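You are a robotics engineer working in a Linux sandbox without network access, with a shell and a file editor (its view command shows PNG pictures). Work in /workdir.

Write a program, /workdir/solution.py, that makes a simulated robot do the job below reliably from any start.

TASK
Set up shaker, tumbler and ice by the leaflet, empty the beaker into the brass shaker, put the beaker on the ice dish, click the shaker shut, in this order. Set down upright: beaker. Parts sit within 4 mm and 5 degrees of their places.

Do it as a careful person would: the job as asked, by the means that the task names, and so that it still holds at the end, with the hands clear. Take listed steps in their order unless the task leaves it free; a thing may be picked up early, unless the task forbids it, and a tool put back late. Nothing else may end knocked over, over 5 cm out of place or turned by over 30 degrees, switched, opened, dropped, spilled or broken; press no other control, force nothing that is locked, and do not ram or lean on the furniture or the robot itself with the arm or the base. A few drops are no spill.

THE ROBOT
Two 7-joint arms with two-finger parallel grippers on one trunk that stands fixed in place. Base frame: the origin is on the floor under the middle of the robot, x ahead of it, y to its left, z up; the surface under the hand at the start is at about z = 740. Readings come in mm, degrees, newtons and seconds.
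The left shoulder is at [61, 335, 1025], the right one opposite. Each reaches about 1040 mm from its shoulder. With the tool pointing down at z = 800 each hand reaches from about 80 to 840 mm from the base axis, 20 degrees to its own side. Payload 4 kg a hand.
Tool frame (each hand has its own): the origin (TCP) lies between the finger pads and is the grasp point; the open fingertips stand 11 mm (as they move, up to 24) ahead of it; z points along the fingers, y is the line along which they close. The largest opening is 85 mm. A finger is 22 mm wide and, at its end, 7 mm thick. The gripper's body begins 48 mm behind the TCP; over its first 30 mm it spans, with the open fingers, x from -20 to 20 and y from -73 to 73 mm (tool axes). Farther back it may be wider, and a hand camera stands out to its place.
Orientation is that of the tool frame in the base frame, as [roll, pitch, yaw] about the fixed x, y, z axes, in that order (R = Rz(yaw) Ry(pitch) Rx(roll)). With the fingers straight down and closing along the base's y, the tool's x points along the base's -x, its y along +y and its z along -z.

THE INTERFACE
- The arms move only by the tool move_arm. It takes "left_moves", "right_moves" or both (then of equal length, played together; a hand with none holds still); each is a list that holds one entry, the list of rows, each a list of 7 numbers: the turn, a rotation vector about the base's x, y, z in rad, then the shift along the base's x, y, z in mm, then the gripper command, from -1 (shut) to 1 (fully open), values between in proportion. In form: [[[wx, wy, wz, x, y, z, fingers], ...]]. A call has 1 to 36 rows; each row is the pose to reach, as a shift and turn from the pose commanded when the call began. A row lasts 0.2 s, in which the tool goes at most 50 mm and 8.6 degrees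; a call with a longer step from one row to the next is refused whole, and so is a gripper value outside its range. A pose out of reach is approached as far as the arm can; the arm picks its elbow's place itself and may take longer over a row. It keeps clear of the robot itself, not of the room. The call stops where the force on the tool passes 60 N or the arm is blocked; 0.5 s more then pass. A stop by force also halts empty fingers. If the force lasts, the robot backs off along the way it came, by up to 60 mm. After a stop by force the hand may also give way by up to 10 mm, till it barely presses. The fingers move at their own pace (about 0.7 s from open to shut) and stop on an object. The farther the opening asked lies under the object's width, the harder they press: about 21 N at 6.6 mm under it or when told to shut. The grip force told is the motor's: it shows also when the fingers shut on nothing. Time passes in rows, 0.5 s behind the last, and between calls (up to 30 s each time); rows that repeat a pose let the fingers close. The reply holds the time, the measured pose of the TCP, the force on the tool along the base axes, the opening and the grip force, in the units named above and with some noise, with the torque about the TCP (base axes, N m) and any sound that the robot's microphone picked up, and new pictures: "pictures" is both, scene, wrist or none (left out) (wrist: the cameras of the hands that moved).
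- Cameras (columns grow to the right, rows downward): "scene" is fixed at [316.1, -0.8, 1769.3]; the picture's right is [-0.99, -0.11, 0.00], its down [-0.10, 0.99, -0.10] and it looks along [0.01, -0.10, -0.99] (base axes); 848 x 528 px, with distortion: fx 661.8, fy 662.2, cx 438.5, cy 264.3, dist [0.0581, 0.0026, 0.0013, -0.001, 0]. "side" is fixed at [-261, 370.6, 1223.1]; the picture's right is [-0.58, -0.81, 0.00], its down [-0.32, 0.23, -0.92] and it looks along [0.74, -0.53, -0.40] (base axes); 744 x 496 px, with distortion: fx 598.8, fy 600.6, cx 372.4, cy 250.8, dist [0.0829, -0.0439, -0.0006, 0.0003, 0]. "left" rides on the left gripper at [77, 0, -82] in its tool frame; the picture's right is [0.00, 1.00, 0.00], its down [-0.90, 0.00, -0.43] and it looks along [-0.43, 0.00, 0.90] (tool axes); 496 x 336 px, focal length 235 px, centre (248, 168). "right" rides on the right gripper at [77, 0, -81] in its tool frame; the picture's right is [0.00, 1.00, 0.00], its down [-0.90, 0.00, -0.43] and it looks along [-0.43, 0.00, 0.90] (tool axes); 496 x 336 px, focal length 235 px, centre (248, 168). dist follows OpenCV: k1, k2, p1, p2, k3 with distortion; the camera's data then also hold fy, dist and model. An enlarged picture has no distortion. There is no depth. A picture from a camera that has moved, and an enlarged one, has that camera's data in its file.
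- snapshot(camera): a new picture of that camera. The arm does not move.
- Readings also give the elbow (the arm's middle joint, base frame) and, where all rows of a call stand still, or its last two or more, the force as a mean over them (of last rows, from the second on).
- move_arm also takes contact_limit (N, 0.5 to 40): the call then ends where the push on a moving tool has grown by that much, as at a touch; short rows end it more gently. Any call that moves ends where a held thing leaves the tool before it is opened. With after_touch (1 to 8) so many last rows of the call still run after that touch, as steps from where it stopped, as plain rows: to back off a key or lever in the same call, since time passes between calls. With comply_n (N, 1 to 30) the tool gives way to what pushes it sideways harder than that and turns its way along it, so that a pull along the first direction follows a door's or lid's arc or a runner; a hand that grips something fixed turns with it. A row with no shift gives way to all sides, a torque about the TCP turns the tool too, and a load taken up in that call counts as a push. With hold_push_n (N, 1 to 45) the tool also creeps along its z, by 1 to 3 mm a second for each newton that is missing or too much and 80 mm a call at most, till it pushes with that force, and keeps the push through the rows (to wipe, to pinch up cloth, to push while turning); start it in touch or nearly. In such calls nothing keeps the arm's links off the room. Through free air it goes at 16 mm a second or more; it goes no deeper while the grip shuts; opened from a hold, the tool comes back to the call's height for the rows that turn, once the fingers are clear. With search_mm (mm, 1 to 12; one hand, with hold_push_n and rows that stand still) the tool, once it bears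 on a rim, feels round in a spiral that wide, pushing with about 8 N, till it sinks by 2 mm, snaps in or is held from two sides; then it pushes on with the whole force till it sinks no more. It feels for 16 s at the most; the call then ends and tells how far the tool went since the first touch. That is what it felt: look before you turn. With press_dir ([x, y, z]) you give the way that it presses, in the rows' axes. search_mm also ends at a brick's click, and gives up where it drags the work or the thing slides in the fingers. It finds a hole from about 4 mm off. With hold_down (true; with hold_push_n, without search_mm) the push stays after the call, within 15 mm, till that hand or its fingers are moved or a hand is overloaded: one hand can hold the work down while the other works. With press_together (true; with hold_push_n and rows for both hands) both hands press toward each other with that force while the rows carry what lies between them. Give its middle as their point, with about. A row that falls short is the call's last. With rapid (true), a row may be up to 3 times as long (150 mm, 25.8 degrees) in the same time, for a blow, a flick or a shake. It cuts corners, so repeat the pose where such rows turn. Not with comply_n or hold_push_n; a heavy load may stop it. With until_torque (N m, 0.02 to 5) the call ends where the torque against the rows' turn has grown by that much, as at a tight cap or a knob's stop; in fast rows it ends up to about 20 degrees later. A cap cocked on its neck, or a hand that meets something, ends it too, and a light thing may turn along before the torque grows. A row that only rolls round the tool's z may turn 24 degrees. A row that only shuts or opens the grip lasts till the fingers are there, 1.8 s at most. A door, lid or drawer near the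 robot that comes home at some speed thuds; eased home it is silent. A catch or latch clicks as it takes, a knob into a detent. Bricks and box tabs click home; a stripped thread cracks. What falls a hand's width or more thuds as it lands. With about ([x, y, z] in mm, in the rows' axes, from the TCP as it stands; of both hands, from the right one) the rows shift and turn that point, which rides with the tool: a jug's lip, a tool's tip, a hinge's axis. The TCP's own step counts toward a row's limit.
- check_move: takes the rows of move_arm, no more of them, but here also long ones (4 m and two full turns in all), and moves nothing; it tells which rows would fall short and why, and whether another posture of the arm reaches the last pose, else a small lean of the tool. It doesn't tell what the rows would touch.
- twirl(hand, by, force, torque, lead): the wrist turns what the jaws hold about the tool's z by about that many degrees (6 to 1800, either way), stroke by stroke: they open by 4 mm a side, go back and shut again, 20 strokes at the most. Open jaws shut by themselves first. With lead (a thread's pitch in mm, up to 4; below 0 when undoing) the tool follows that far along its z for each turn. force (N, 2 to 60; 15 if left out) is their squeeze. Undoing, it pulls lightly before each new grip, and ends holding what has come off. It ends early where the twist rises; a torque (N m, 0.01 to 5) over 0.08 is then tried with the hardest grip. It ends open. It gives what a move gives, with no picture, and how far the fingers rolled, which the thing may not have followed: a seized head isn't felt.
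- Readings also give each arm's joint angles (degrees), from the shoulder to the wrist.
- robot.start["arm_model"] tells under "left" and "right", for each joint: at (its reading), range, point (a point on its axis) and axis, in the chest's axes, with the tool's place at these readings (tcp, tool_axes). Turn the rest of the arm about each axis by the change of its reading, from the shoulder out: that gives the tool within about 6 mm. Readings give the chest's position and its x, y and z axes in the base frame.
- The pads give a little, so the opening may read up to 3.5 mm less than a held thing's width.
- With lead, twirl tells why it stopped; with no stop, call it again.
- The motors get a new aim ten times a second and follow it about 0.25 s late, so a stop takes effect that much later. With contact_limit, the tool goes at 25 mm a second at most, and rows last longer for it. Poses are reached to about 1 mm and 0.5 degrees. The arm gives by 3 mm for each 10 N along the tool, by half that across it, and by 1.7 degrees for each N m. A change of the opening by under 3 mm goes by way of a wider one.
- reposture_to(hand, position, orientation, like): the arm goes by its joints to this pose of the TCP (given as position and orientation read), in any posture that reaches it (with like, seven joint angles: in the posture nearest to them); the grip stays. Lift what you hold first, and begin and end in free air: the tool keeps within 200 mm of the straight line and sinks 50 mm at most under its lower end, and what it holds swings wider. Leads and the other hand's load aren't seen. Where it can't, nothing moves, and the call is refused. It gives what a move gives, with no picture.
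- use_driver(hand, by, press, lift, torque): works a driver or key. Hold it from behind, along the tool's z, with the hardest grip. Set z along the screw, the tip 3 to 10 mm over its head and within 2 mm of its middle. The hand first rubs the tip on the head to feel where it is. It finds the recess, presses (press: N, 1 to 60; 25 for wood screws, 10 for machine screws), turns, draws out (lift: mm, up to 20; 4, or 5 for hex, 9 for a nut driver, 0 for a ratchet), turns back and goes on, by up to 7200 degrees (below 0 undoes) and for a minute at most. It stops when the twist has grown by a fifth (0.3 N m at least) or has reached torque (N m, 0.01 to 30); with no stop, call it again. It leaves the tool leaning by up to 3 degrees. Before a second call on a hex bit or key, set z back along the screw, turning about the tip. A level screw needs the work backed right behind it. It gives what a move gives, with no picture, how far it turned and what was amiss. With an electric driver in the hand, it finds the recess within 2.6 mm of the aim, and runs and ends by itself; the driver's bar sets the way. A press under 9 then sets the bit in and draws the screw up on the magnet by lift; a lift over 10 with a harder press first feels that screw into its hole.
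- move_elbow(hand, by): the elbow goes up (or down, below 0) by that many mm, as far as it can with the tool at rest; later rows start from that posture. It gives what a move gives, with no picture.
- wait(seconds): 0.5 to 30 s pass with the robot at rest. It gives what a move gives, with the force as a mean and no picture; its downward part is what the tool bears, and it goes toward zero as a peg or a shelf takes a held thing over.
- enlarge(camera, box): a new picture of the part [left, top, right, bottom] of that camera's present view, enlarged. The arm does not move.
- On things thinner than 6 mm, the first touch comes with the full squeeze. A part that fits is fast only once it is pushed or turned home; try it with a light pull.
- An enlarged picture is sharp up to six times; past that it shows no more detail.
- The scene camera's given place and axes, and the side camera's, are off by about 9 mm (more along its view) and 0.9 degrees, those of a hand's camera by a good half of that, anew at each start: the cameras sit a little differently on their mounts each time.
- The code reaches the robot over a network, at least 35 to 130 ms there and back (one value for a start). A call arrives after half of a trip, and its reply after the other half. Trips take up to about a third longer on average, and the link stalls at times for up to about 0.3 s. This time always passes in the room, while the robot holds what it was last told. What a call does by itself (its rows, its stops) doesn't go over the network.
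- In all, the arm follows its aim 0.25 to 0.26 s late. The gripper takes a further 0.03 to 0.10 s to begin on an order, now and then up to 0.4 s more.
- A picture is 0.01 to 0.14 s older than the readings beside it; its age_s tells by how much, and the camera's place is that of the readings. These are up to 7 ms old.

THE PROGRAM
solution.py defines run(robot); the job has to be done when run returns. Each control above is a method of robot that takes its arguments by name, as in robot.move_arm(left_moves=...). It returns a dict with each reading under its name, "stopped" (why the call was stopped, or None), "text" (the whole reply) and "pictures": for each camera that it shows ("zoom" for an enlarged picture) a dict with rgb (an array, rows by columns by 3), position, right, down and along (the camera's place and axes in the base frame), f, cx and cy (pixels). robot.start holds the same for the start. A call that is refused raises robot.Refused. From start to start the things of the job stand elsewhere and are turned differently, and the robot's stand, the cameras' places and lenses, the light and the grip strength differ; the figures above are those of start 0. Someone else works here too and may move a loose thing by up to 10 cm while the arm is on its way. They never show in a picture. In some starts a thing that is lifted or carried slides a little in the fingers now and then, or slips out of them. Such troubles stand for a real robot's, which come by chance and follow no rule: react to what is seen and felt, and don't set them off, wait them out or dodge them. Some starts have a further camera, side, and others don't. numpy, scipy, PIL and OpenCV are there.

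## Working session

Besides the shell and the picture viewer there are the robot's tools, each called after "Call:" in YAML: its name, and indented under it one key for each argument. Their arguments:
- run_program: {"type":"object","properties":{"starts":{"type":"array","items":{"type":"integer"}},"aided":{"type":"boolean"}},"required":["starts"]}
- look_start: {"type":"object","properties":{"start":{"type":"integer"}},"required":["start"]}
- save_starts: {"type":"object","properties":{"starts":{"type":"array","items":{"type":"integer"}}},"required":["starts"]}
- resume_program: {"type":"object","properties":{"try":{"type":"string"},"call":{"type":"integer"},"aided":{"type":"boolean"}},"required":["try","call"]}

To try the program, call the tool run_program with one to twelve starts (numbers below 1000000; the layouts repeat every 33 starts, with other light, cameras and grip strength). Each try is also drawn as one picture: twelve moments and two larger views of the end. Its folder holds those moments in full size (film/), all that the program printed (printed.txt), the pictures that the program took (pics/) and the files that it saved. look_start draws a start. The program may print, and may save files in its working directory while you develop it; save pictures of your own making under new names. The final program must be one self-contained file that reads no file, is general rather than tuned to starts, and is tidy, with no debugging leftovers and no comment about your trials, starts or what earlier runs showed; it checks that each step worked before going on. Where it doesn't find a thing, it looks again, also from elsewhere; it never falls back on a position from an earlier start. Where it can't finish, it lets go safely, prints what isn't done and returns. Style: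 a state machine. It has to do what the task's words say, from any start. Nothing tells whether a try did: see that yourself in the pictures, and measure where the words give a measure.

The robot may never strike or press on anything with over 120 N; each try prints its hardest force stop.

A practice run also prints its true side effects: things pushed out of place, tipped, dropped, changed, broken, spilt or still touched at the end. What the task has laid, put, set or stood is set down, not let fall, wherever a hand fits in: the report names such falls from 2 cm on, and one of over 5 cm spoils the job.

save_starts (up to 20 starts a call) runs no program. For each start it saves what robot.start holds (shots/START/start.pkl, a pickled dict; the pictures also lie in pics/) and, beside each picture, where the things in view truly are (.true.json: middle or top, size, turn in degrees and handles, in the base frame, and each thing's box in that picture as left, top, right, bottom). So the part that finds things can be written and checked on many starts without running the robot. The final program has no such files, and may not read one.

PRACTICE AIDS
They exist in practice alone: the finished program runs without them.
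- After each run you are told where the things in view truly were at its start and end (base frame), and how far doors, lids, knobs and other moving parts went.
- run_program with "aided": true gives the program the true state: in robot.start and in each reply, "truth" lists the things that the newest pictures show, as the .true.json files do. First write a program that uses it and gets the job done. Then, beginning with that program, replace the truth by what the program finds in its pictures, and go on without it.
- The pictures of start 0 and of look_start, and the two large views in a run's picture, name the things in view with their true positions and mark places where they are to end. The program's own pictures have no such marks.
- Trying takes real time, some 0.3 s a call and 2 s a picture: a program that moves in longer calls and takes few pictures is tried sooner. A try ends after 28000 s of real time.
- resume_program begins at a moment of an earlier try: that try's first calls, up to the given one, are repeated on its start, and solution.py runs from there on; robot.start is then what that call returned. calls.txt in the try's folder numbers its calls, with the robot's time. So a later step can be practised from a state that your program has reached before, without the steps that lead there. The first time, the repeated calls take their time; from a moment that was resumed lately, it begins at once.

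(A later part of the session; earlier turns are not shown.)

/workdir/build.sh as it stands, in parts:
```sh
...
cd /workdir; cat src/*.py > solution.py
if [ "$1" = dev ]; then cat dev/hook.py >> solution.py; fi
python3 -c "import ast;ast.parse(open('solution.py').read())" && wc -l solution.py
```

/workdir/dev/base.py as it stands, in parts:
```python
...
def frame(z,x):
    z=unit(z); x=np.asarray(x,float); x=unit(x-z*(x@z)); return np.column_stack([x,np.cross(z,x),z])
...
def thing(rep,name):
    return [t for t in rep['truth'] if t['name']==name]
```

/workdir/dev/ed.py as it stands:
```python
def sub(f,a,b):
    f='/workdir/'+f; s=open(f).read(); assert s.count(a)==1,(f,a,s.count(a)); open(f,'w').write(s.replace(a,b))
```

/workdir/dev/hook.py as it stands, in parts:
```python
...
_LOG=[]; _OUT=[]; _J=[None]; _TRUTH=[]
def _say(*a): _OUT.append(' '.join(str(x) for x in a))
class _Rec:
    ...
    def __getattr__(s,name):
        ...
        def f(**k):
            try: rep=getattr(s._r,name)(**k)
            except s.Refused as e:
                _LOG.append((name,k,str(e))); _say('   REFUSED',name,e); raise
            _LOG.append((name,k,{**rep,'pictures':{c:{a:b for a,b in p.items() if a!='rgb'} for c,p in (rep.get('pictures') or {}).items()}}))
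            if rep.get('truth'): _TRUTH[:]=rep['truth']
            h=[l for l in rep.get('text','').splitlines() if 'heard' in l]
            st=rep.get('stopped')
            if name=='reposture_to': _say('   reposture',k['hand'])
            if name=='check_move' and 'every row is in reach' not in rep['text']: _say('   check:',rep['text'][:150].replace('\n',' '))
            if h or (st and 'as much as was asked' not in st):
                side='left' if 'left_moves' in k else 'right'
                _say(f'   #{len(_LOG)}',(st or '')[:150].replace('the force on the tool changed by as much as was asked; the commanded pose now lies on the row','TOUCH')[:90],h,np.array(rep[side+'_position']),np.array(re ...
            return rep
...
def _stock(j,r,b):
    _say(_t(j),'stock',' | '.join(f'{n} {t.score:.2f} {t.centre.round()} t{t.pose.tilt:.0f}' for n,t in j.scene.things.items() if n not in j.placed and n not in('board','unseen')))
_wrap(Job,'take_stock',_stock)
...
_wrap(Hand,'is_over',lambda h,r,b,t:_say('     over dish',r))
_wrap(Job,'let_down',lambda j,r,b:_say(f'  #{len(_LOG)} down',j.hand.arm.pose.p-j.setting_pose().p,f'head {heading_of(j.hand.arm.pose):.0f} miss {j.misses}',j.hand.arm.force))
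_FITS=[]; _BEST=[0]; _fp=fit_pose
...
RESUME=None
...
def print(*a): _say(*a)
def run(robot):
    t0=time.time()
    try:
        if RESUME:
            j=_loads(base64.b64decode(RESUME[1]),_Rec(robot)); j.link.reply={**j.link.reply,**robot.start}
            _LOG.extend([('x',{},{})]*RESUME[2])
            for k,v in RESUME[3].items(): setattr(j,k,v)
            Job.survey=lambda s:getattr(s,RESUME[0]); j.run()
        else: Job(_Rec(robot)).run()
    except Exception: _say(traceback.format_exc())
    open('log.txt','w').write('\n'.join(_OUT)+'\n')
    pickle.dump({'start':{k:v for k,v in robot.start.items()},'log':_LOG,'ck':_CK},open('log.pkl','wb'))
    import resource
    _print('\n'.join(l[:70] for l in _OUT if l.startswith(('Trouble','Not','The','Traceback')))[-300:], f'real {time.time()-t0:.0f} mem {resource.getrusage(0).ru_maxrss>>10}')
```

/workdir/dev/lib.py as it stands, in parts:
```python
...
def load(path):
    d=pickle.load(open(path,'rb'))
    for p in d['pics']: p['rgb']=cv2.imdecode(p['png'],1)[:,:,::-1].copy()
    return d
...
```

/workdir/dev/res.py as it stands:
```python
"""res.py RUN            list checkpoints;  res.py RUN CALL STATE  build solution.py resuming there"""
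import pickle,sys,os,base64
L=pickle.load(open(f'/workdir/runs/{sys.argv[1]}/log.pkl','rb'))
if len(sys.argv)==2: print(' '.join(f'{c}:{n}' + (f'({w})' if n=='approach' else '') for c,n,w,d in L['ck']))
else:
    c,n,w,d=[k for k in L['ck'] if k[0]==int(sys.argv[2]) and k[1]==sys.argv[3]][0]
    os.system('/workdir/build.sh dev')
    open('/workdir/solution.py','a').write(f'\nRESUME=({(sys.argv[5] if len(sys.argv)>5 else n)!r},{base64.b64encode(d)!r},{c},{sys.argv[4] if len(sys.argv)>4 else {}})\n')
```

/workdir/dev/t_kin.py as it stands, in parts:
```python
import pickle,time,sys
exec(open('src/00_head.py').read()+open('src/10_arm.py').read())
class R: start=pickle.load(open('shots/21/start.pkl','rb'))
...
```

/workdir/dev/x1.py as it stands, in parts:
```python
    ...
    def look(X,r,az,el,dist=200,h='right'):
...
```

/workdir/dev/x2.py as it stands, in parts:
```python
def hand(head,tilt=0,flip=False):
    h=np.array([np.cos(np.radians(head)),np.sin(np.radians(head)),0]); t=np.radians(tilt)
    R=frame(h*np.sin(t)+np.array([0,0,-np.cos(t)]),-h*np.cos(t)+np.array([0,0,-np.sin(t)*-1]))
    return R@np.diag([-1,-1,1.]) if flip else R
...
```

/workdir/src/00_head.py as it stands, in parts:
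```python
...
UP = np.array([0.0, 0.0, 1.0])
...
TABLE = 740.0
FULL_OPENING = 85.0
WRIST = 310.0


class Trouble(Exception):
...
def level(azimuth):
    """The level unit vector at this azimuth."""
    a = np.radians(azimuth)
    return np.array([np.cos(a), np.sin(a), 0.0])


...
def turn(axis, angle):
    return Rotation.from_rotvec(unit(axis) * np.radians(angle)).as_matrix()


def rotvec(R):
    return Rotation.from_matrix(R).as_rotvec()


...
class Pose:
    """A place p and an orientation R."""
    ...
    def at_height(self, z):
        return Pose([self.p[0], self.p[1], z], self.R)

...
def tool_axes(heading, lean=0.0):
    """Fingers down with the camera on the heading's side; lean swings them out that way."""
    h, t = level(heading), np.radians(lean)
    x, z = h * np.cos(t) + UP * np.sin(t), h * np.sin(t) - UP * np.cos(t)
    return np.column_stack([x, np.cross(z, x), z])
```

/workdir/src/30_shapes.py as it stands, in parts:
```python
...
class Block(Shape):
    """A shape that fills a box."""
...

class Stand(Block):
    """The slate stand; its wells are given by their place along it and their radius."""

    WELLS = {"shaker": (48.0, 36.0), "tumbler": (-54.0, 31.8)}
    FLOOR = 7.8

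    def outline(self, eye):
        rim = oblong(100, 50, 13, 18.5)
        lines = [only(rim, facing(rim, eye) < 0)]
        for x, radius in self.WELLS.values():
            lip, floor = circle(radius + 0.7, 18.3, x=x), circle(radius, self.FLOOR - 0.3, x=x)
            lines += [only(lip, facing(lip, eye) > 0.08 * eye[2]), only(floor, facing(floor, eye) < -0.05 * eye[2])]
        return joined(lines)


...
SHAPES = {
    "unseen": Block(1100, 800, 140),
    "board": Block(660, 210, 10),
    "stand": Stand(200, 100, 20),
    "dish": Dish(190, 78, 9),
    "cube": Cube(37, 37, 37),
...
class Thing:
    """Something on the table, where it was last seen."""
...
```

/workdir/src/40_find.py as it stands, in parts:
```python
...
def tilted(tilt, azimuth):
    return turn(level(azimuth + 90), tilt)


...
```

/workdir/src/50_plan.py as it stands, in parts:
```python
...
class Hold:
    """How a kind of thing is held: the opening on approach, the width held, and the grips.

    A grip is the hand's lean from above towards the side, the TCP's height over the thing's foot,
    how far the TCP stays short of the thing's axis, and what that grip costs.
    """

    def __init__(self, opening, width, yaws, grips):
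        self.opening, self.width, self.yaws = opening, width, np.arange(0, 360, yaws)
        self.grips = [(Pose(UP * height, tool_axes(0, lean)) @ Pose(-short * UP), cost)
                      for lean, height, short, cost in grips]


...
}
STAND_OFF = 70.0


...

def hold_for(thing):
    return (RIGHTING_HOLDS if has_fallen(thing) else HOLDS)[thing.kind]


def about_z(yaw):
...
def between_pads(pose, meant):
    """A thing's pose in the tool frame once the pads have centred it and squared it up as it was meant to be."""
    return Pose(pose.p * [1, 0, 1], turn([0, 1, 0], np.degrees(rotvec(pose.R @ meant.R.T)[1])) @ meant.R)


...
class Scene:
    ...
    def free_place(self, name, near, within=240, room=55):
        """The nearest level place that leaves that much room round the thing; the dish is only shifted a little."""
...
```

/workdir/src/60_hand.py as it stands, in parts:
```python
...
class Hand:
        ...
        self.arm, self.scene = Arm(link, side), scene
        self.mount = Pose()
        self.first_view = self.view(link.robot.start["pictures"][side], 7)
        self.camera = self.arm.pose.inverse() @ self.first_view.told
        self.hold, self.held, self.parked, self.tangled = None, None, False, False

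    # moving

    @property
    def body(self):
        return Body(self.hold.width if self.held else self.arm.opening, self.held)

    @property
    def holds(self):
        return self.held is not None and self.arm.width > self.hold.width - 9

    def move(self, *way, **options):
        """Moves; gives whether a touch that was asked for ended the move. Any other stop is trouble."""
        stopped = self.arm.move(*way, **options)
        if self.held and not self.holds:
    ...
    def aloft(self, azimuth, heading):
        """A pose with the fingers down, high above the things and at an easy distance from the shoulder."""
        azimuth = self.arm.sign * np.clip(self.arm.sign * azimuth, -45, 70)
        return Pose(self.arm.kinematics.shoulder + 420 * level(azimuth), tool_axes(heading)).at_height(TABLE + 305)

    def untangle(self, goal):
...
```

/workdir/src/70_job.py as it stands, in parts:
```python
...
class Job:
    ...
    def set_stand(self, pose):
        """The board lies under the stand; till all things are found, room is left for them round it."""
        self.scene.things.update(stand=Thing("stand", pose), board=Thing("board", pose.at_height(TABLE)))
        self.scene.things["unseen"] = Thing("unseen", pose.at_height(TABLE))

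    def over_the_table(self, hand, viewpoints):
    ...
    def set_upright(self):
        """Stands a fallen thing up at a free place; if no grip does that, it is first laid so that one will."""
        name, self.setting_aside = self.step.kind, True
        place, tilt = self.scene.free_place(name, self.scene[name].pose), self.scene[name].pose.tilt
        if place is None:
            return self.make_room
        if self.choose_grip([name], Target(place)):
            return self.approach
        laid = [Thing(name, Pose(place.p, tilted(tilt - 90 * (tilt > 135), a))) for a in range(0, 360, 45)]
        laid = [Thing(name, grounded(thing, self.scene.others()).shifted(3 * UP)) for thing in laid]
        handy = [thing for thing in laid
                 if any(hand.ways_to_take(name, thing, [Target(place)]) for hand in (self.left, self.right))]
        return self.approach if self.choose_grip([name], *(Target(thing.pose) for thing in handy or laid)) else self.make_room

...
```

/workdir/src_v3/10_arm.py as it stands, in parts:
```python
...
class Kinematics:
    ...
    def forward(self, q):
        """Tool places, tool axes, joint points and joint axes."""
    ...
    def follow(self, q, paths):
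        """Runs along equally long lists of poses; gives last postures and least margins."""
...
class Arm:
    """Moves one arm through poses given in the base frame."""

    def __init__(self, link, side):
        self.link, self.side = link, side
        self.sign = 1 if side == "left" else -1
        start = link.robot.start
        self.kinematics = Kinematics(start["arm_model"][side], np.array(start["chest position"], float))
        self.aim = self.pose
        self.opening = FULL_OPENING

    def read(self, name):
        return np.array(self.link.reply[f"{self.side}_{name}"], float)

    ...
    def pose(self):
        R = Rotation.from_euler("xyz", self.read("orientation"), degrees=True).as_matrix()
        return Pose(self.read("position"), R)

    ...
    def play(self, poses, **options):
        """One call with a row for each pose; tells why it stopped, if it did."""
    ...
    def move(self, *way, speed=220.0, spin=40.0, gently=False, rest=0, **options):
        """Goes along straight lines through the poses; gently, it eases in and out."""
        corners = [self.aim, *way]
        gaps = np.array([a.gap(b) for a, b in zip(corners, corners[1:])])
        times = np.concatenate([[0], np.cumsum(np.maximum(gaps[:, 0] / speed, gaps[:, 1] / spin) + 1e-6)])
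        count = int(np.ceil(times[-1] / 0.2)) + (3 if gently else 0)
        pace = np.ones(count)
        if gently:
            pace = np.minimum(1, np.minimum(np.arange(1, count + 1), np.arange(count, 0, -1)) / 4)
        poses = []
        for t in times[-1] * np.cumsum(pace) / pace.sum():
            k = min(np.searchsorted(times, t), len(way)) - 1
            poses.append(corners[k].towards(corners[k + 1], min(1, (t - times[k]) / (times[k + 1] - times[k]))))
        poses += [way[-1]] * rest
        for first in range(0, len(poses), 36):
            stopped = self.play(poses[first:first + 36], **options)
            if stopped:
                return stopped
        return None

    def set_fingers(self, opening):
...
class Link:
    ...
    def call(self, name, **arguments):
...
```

```bash
cd /workdir && cat > /tmp/e.py <<'E'
exec(open('dev/ed.py').read())
sub('src/10_arm.py','''        for first in range(0, len(poses), 36):
            stopped = self.play(poses[first:first + 36], **options)
            if stopped:
                return stopped
        return None
''','''        stopped = None
        while poses and not stopped:
            count, room = MOST_ROWS if options else self.rows_at_once(poses[:MOST_ROWS]), self.elbow_room
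            stopped, poses = self.play(poses[:count], **options), poses[count:]
            if self.elbow_room < 180 and not stopped and not options:
                self.link.call("move_elbow", hand=self.side, by=120)
                stopped = "the elbow is too near the wall" if self.elbow_room < min(room, 100) else None
        return stopped

    def rows_at_once(self, poses):
        """All that a call takes; or just a few, where the elbow, which picks its own way, may swing out to the wall."""
        ways = (poses[:len(poses) // 2 + 1], poses)
        postures = np.vstack([self.kinematics.follow(self.joints, [way[::-3][::-1]])[0] for way in ways])
        foreseen = self.kinematics.forward(postures)[2][:, 3, 1].min() - self.wall
        return MOST_ROWS if min(foreseen, self.elbow_room) > 250 else max(2, int(self.elbow_room - 70) // 50)
''')
sub('src/10_arm.py','''        self.aim = self.pose
        self.opening = FULL_OPENING
''','''        self.aim, self.opening, self.wall = self.pose, FULL_OPENING, -np.inf
''')
sub('src/10_arm.py','''    """Moves one arm through poses given in the base frame."""
''','''    """Moves one arm through poses given in the base frame; wall is the y of the wall on the robot's right."""
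''')
sub('src/10_arm.py','''    @property
    def force(self):
        return self.read("wrist_force")
''','''    @property
    def elbow_room(self):
        return self.read("elbow")[1] - self.wall
''')
sub('src/00_head.py','''WRIST = 310.0
''','''WRIST = 310.0
MOST_ROWS = 36
''')
sub('src/30_shapes.py','''class Stand(Block):''','''class Wall(Block):
    """The wall at the table's right end; it is never in the way of a look."""

    clear = True
    FROM_STAND = 720.0


class Stand(Block):''')
sub('src/30_shapes.py','''    "board": Block(660, 210, 10),
''','''    "wall": Wall(3000, 100, 2500),
    "board": Block(660, 210, 10),
''')
sub('src/70_job.py','''        """The board lies under the stand; till all things are found, room is left for them round it."""
        self.scene.things.update(stand=Thing("stand", pose), board=Thing("board", pose.at_height(TABLE)))
        self.scene.things["unseen"] = Thing("unseen", pose.at_height(TABLE))
''','''        """The board and the wall go by the stand; till all things are found, room is left for them round it."""
        wall = self.left.arm.wall = self.right.arm.wall = pose.p[1] - Wall.FROM_STAND
        poses = {"stand": pose, "board": pose.at_height(TABLE), "unseen": pose.at_height(TABLE),
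                 "wall": Pose([0, wall - SHAPES["wall"].half[1], 0])}
        self.scene.things.update((kind, Thing(kind, poses[kind])) for kind in poses)
''')
sub('src/60_hand.py','''        """A pose with the fingers down, high above the things and at an easy distance from the shoulder."""
        azimuth = self.arm.sign * np.clip(self.arm.sign * azimuth, -45, 70)
        return Pose(self.arm.kinematics.shoulder + 420 * level(azimuth), tool_axes(heading)).at_height(TABLE + 305)
''','''        """A pose with the fingers down, high above the things, off the wall and at an easy distance from the shoulder."""
        arm = self.arm
        x, y, _ = arm.kinematics.shoulder + 420 * level(arm.sign * np.clip(arm.sign * azimuth, -45, 70))
        return Pose([x, max(y, arm.wall + 170), TABLE + 305], tool_axes(heading))
''')
sub('dev/hook.py',"j.hand.arm.force))","j.hand.arm.read('wrist_force')))")
sub('dev/hook.py',"            for k,v in RESUME[3].items()","            if 'wall' not in j.scene.things: j.set_stand(j.scene['stand'].pose); j.scene.things.pop('unseen')\n            for k,v in RESUME[3].items()")
sub('dev/hook.py',"('board','unseen')","('board','unseen','wall','stand')")
sub('dev/hook.py',"            if name=='reposture_to'","            if name=='move_elbow': _say(f'   #{len(_LOG)} elbow',[r for n,_,r in _LOG[:-1] if isinstance(r,dict) and k['hand']+'_elbow' in r][-1][k['hand']+'_elbow'],rep[k['hand']+'_elbow'],rep['text'][:0])\n            if name=='reposture_to'")
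E
python3 /tmp/e.py; grep -n "\.force\b" src/*.py; python3 dev/res.py 036_start133 291 carry "{'stage':(88,115,60,-60)}" staged
```

```text
2356 solution.py
```

Call:
resume_program:
  try: "036_start133"
  call: 291
  aided: true

```text
start 133: the program ran to its end; ended at 665 s after 183 calls; force stops 0; side effects: none; picture: runs/039_start133/film.png
truly, at the start (base frame, mm): brass shaker middle [664.0, 113.0, 799.0], turned -101.0 degrees; low tumbler middle [621.0, -96.0, 786.0], turned -165.0 degrees; big ice cube middle [455.0, 220.0, 772.0], turned -3.0 degrees; big ice cube middle [455.0, 158.0, 772.0], turned 4.0 degrees; big ice cube middle [455.0, 96.0, 772.0], turned -1.0 degrees; beaker middle [599.0, 294.0, 796.0], turned 134.0 degrees; ice dish middle [455.0, 158.0, 754.0], turned -90.0 degrees; strainer insert middle [586.0, -433.0, 759.0], turned 119.0 degrees; domed shaker lid middle [402.0, -278.0, 777.0], turned 138.0 degrees; shaker cap middle [417.0, -406.0, 757.0], turned -117.0 degrees; slate stand middle [518.0, -70.0, 760.0], turned -90.0 degrees; shaker board middle [518.0, -70.0, 745.0], turned -90.0 degrees
truly, at the end (base frame, mm): brass shaker middle [517.0, -21.0, 817.0], turned -133.0 degrees; low tumbler middle [518.0, -123.0, 794.0], turned 154.0 degrees; big ice cube middle [518.0, -124.0, 784.0], turned -5.0 degrees; beaker middle [454.0, 157.0, 810.0], turned 119.0 degrees; ice dish middle [455.0, 158.0, 754.0], turned -90.0 degrees; strainer insert middle [517.0, -21.0, 882.0], turned 119.0 degrees; domed shaker lid middle [458.0, -383.0, 779.0], turned 141.0 degrees; shaker cap middle [358.0, -435.0, 752.0], turned -89.0 degrees
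Trouble: staged drop
Trouble: the lid has fallen over
Trouble: the lid has fallen over
Trouble: the lid has fallen over
Trouble: the lid has fallen over
Trouble: the lid has fallen over
Trouble: the lid has fallen over
Trouble: the lid has fallen over
Not done: the lid clicked on; the cap clicked on real 321 mem 220
```

```bash
cd /workdir && cut -c1-230 runs/039_start133/log.txt | head -70
```

```text
stage cost 1.499205090187867
   #295 elbow [104.9, -715.5, 1192.4] [148.4, -628.7, 1308.6] 
   #297 elbow [166.4, -664.7, 1261.2] [252.4, -563.5, 1320.0] 
   #299 elbow [299.5, -619.1, 1215.5] [319.8, -596.7, 1220.9] 
staged [('domed shaker lid', [458.0, -384.0, 779.0], 180)]
Trouble: staged drop
   #306 elbow [327.5, -626.5, 1155.7] [354.6, -597.3, 1159.8] 
   #308 elbow [341.1, -617.3, 1153.1] [341.1, -617.3, 1153.1] 
   #310 elbow [323.3, -635.1, 1147.3] [323.3, -635.1, 1147.3] 
   #312 elbow [281.2, -640.2, 1203.2] [299.0, -621.3, 1208.9] 
   #314 elbow [254.5, -614.5, 1267.0] [269.4, -598.3, 1270.9] 
   reposture right
   reposture right
[459s #338] stock leaflet 0.52 [ 781. -154.  806.] t0 | cap 0.68 [ 415. -406.  758.] t15 | lid 0.53 [ 457. -385.  779.] t180
Trouble: the lid has fallen over
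[459s #338] choose cap right grip [-3.1 -1.8 29.5] head 211 lean 29
   check: right hand would fall short: row 8 (row 8: joint 6, 7 at its end (1 is at the shoulder); short by 2.0 mm and 8.0 degrees; another posture of the arm r
   reposture right
  #344 hover 0.77 moved [ 0.1  0.2 -0. ] err[-1.5 -0.3  1.3] t15/15
  #349 held 0.57 w46.4 prior err[-0.7 -0.9 -0. ] t15/17 fit err[ 0.6  0.3 -0.7] t15/17
  #352 held 0.54 w46.4 prior err[ 0.3  1.2 -1.2] t0/3 fit err[-0.   1.4 -1.2] t0/3
  #355 down [ 0.4 -0.3  0.6] head 239 miss 0 [ 1.3 -1.1 -0.4]
   reposture right
[527s #377] stock leaflet 0.52 [ 781. -154.  806.] t0 | lid 0.53 [ 457. -385.  779.] t180 | cap 0.63 [ 356. -436.  752.] t0
Trouble: the lid has fallen over
[550s #395] stock leaflet 0.52 [ 781. -154.  806.] t0 | cap 0.63 [ 356. -436.  752.] t0 | lid 0.54 [ 457. -384.  779.] t180
Trouble: the lid has fallen over
[574s #413] stock leaflet 0.52 [ 781. -154.  806.] t0 | cap 0.63 [ 356. -436.  752.] t0 | lid 0.56 [ 457. -384.  779.] t180
Trouble: the lid has fallen over
[596s #431] stock leaflet 0.52 [ 781. -154.  806.] t0 | cap 0.63 [ 356. -436.  752.] t0 | lid 0.56 [ 457. -384.  779.] t180
Trouble: the lid has fallen over
   reposture right
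[626s #452] stock leaflet 0.52 [ 781. -154.  806.] t0 | cap 0.63 [ 356. -436.  752.] t0 | lid 0.57 [ 457. -384.  779.] t180
Trouble: the lid has fallen over
   reposture right
[657s #472] stock leaflet 0.52 [ 781. -154.  806.] t0 | cap 0.63 [ 356. -436.  752.] t0 | lid 0.57 [ 457. -384.  779.] t180
Trouble: the lid has fallen over
Not done: the lid clicked on; the cap clicked on
```

```bash
cd /workdir && cat > dev/u14.py <<'E'
from lib import *
import sys
L=pickle.load(open(f'/workdir/runs/{sys.argv[1]}/log.pkl','rb'))['log']
for i in range(int(sys.argv[2]),int(sys.argv[3])):
    n,k,r=L[i]
    if isinstance(r,dict) and 'right_elbow' in r: print(i+1,n,len(k.get('right_moves',[[]])[0]),r['right_position'],r['right_orientation'],r['right_elbow'],np.round(r['right_joint angles']),r.get('stopped'))
E
python3 dev/u14.py 039_start133 290 315
```

```text
293 move_arm 7 [422.5, -300.1, 866.1] [175.1, -37.9, 53.3] [149.5, -584.1, 1349.1] [-69.  40. -62. 140.  54.   1.  17.] None
294 move_arm 2 [432.9, -309.2, 864.7] [175.9, -49.4, 62.5] [104.9, -715.5, 1192.4] [-82.  67. -76. 132.  52.  18.  39.] None
295 move_elbow 0 [432.8, -309.1, 864.3] [175.5, -49.7, 62.8] [148.4, -628.7, 1308.6] [-72.  48. -52. 133. -50.  18. 142.] None
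296 move_arm 2 [442.7, -318.7, 865.9] [177.0, -61.2, 71.2] [166.4, -664.7, 1261.2] [-71.  57. -45. 121. -39.  38. 142.] None
297 move_elbow 0 [442.6, -318.7, 866.3] [176.9, -61.2, 71.2] [252.4, -563.5, 1320.0] [-49.  46. -12. 122. -61.  58. 164.] None
298 move_arm 3 [458.1, -331.7, 866.7] [179.1, -79.0, 83.7] [299.5, -619.1, 1215.5] [-50.  63. -14.  99. -48.  80. 158.] None
299 move_elbow 0 [458.2, -331.4, 867.1] [178.9, -78.9, 83.8] [319.8, -596.7, 1220.9] [-45.  62.  -7. 100. -52.  85. 162.] None
300 move_arm 2 [464.2, -337.5, 865.7] [-175.9, -86.6, 84.5] [340.6, -607.7, 1176.0] [-44.  70.  -9.  90. -49.  94. 158.] None
301 move_arm 2 [466.6, -339.4, 865.7] [-173.5, -88.0, 83.3] [340.0, -608.7, 1161.3] [-44.  71. -10.  87. -48.  96. 157.] None
302 move_arm 1 [466.5, -339.3, 865.8] [-173.1, -88.0, 82.9] [340.0, -608.7, 1161.3] [-44.  71. -10.  87. -48.  96. 157.] None
303 move_arm 1 [466.5, -339.3, 865.8] [-173.0, -88.0, 82.8] [340.0, -608.7, 1161.3] [-44.  71. -10.  87. -48.  96. 157.] None
305 move_arm 2 [466.8, -363.9, 866.5] [-172.9, -88.0, 82.7] [327.5, -626.5, 1155.7] [-47.  72. -12.  84. -45.  97. 154.] None
306 move_elbow 0 [466.7, -363.6, 866.6] [-173.2, -87.9, 83.0] [354.6, -597.3, 1159.8] [-42.  71.  -2.  84. -51. 103. 159.] None
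307 move_arm 2 [465.5, -387.0, 867.1] [-173.3, -88.0, 83.1] [341.1, -617.3, 1153.1] [-45.  72.  -5.  80. -48. 104. 156.] None
308 move_elbow 0 [465.5, -386.8, 866.9] [-172.7, -88.0, 82.5] [341.1, -617.3, 1153.1] [-45.  72.  -5.  80. -48. 104. 156.] None
309 move_arm 2 [466.3, -409.8, 867.6] [-173.4, -88.0, 83.2] [323.3, -635.1, 1147.3] [-48.  73.  -8.  76. -45. 104. 153.] None
310 move_elbow 0 [466.1, -409.7, 867.4] [-172.8, -88.0, 82.6] [323.3, -635.1, 1147.3] [-48.  73.  -8.  76. -45. 104. 153.] None
311 move_arm 2 [466.5, -409.2, 951.4] [-175.5, -87.7, 85.3] [281.2, -640.2, 1203.2] [-54.  65. -18.  80. -43. 104. 144.] None
312 move_elbow 0 [466.6, -409.1, 951.2] [-175.6, -87.8, 85.5] [299.0, -621.3, 1208.9] [-50.  64. -11.  80. -46. 107. 147.] None
313 move_arm 2 [452.5, -435.6, 979.5] [-178.9, -76.2, 88.7] [254.5, -614.5, 1267.0] [-55.  55. -16.  80. -39. 103. 141.] None
314 move_elbow 0 [452.5, -435.8, 979.7] [-178.9, -76.2, 88.7] [269.4, -598.3, 1270.9] [-51.  54.  -9.  80. -42. 106. 144.] None
315 move_arm 2 [436.7, -472.2, 993.3] [-179.7, -61.3, 89.2] [241.8, -567.4, 1317.7] [-51.  46.  -6.  79. -35. 103. 142.] None
```

```bash
cd /workdir && cat > /tmp/e.py <<'E'
exec(open('dev/ed.py').read())
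sub('src/10_arm.py','self.elbow_room < 180 and','self.elbow_room < 210 and')
sub('src/10_arm.py','max(2, int(self.elbow_room - 70) // 50)','max(1, int(self.elbow_room - 70) // 65)')
sub('src/50_plan.py','''    how far the TCP stays short of the thing's axis, and what that grip costs.
    """

    def __init__(self, opening, width, yaws, grips):
        self.opening, self.width, self.yaws = opening, width, np.arange(0, 360, yaws)
        self.grips = [(Pose(UP * height, tool_axes(0, lean)) @ Pose(-short * UP), cost)
                      for lean, height, short, cost in grips]
''','''    how far the TCP stays short of the thing's axis, and what that grip costs. A rim is pinched to one side.
    """

    def __init__(self, opening, width, yaws, grips, sides=(0,)):
        self.opening, self.width, self.yaws = opening, width, np.arange(0, 360, yaws)
        self.grips = [(Pose(UP * height, tool_axes(0, lean)) @ Pose([0, side, -short]), cost)
                      for (lean, height, short, cost), side in product(grips, sides)]
''')
sub('src/50_plan.py','''STAND_OFF = 70.0
''','''LID_BY_ITS_RIM = Hold(26, 5, 15, [(180, -14, 0, 0)], sides=(42, -42))
HALF_WAY_TILTS = {"tumbler": 87, "strainer": 61, "lid": 117, "cap": 90}
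STAND_OFF = 70.0
''')
sub('src/50_plan.py','''def hold_for(thing):
''','''def hold_for(thing):
    if thing.kind == "lid" and thing.pose.tilt > 150:
        return LID_BY_ITS_RIM
''')
sub('src/50_plan.py','''    return Pose(pose.p * [1, 0, 1], turn([0, 1, 0], np.degrees(rotvec(pose.R @ meant.R.T)[1])) @ meant.R)''','''    sway = np.degrees(rotvec(pose.R @ meant.R.T)[1])
    return Pose([pose.p[0], meant.p[1], pose.p[2]], turn([0, 1, 0], sway) @ meant.R)''')
sub('src/70_job.py','''        place, tilt = self.scene.free_place(name, self.scene[name].pose), self.scene[name].pose.tilt
''','''        place = self.scene.free_place(name, self.scene[name].pose)
''')
sub('src/70_job.py','tilted(tilt - 90 * (tilt > 135), a)','tilted(HALF_WAY_TILTS[name], a)')
E
python3 /tmp/e.py; python3 dev/res.py 039_start133 | cut -c1-300
```

```text
304:recover 310:look_again 338:choose 338:set_upright 338:approach(cap) 344:grasp 348:carry 352:let_down 355:release 357:look_again 377:choose 377:set_upright 377:look_again 395:choose 395:set_upright 395:look_again 413:choose 413:set_upright 413:look_again 431:choose 431:set_upright 431:look_again 
```

```bash
cd /workdir && ls && wc -l src/*.py && cat build.sh && ls -d runs/* 2>/dev/null | tail -20
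```

```text
build.sh
data
dev
dump.py
m.py
mont.py
pics
runs
shots
solution.py
src
src_v1
src_v2
src_v3
start0
v
   120 src/00_head.py
   198 src/10_arm.py
   242 src/20_view.py
   312 src/30_shapes.py
   321 src/40_find.py
   185 src/50_plan.py
   281 src/60_hand.py
   569 src/70_job.py
  2228 total
#!/bin/sh
cd /workdir; cat src/*.py > solution.py
if [ "$1" = dev ]; then cat dev/hook.py >> solution.py; fi
python3 -c "import ast;ast.parse(open('solution.py').read())" && wc -l solution.py
runs/032_start155
runs/033_start156
runs/033_start158
runs/033_start159
runs/033_start160
runs/033_start163
runs/033_start188
runs/033_start221
runs/034_start159
runs/035_start159
runs/036_start133
runs/036_start134
runs/036_start136
runs/036_start142
runs/036_start182
runs/036_start254
runs/036_start287
runs/037_start133
runs/038_start133
runs/039_start133
```

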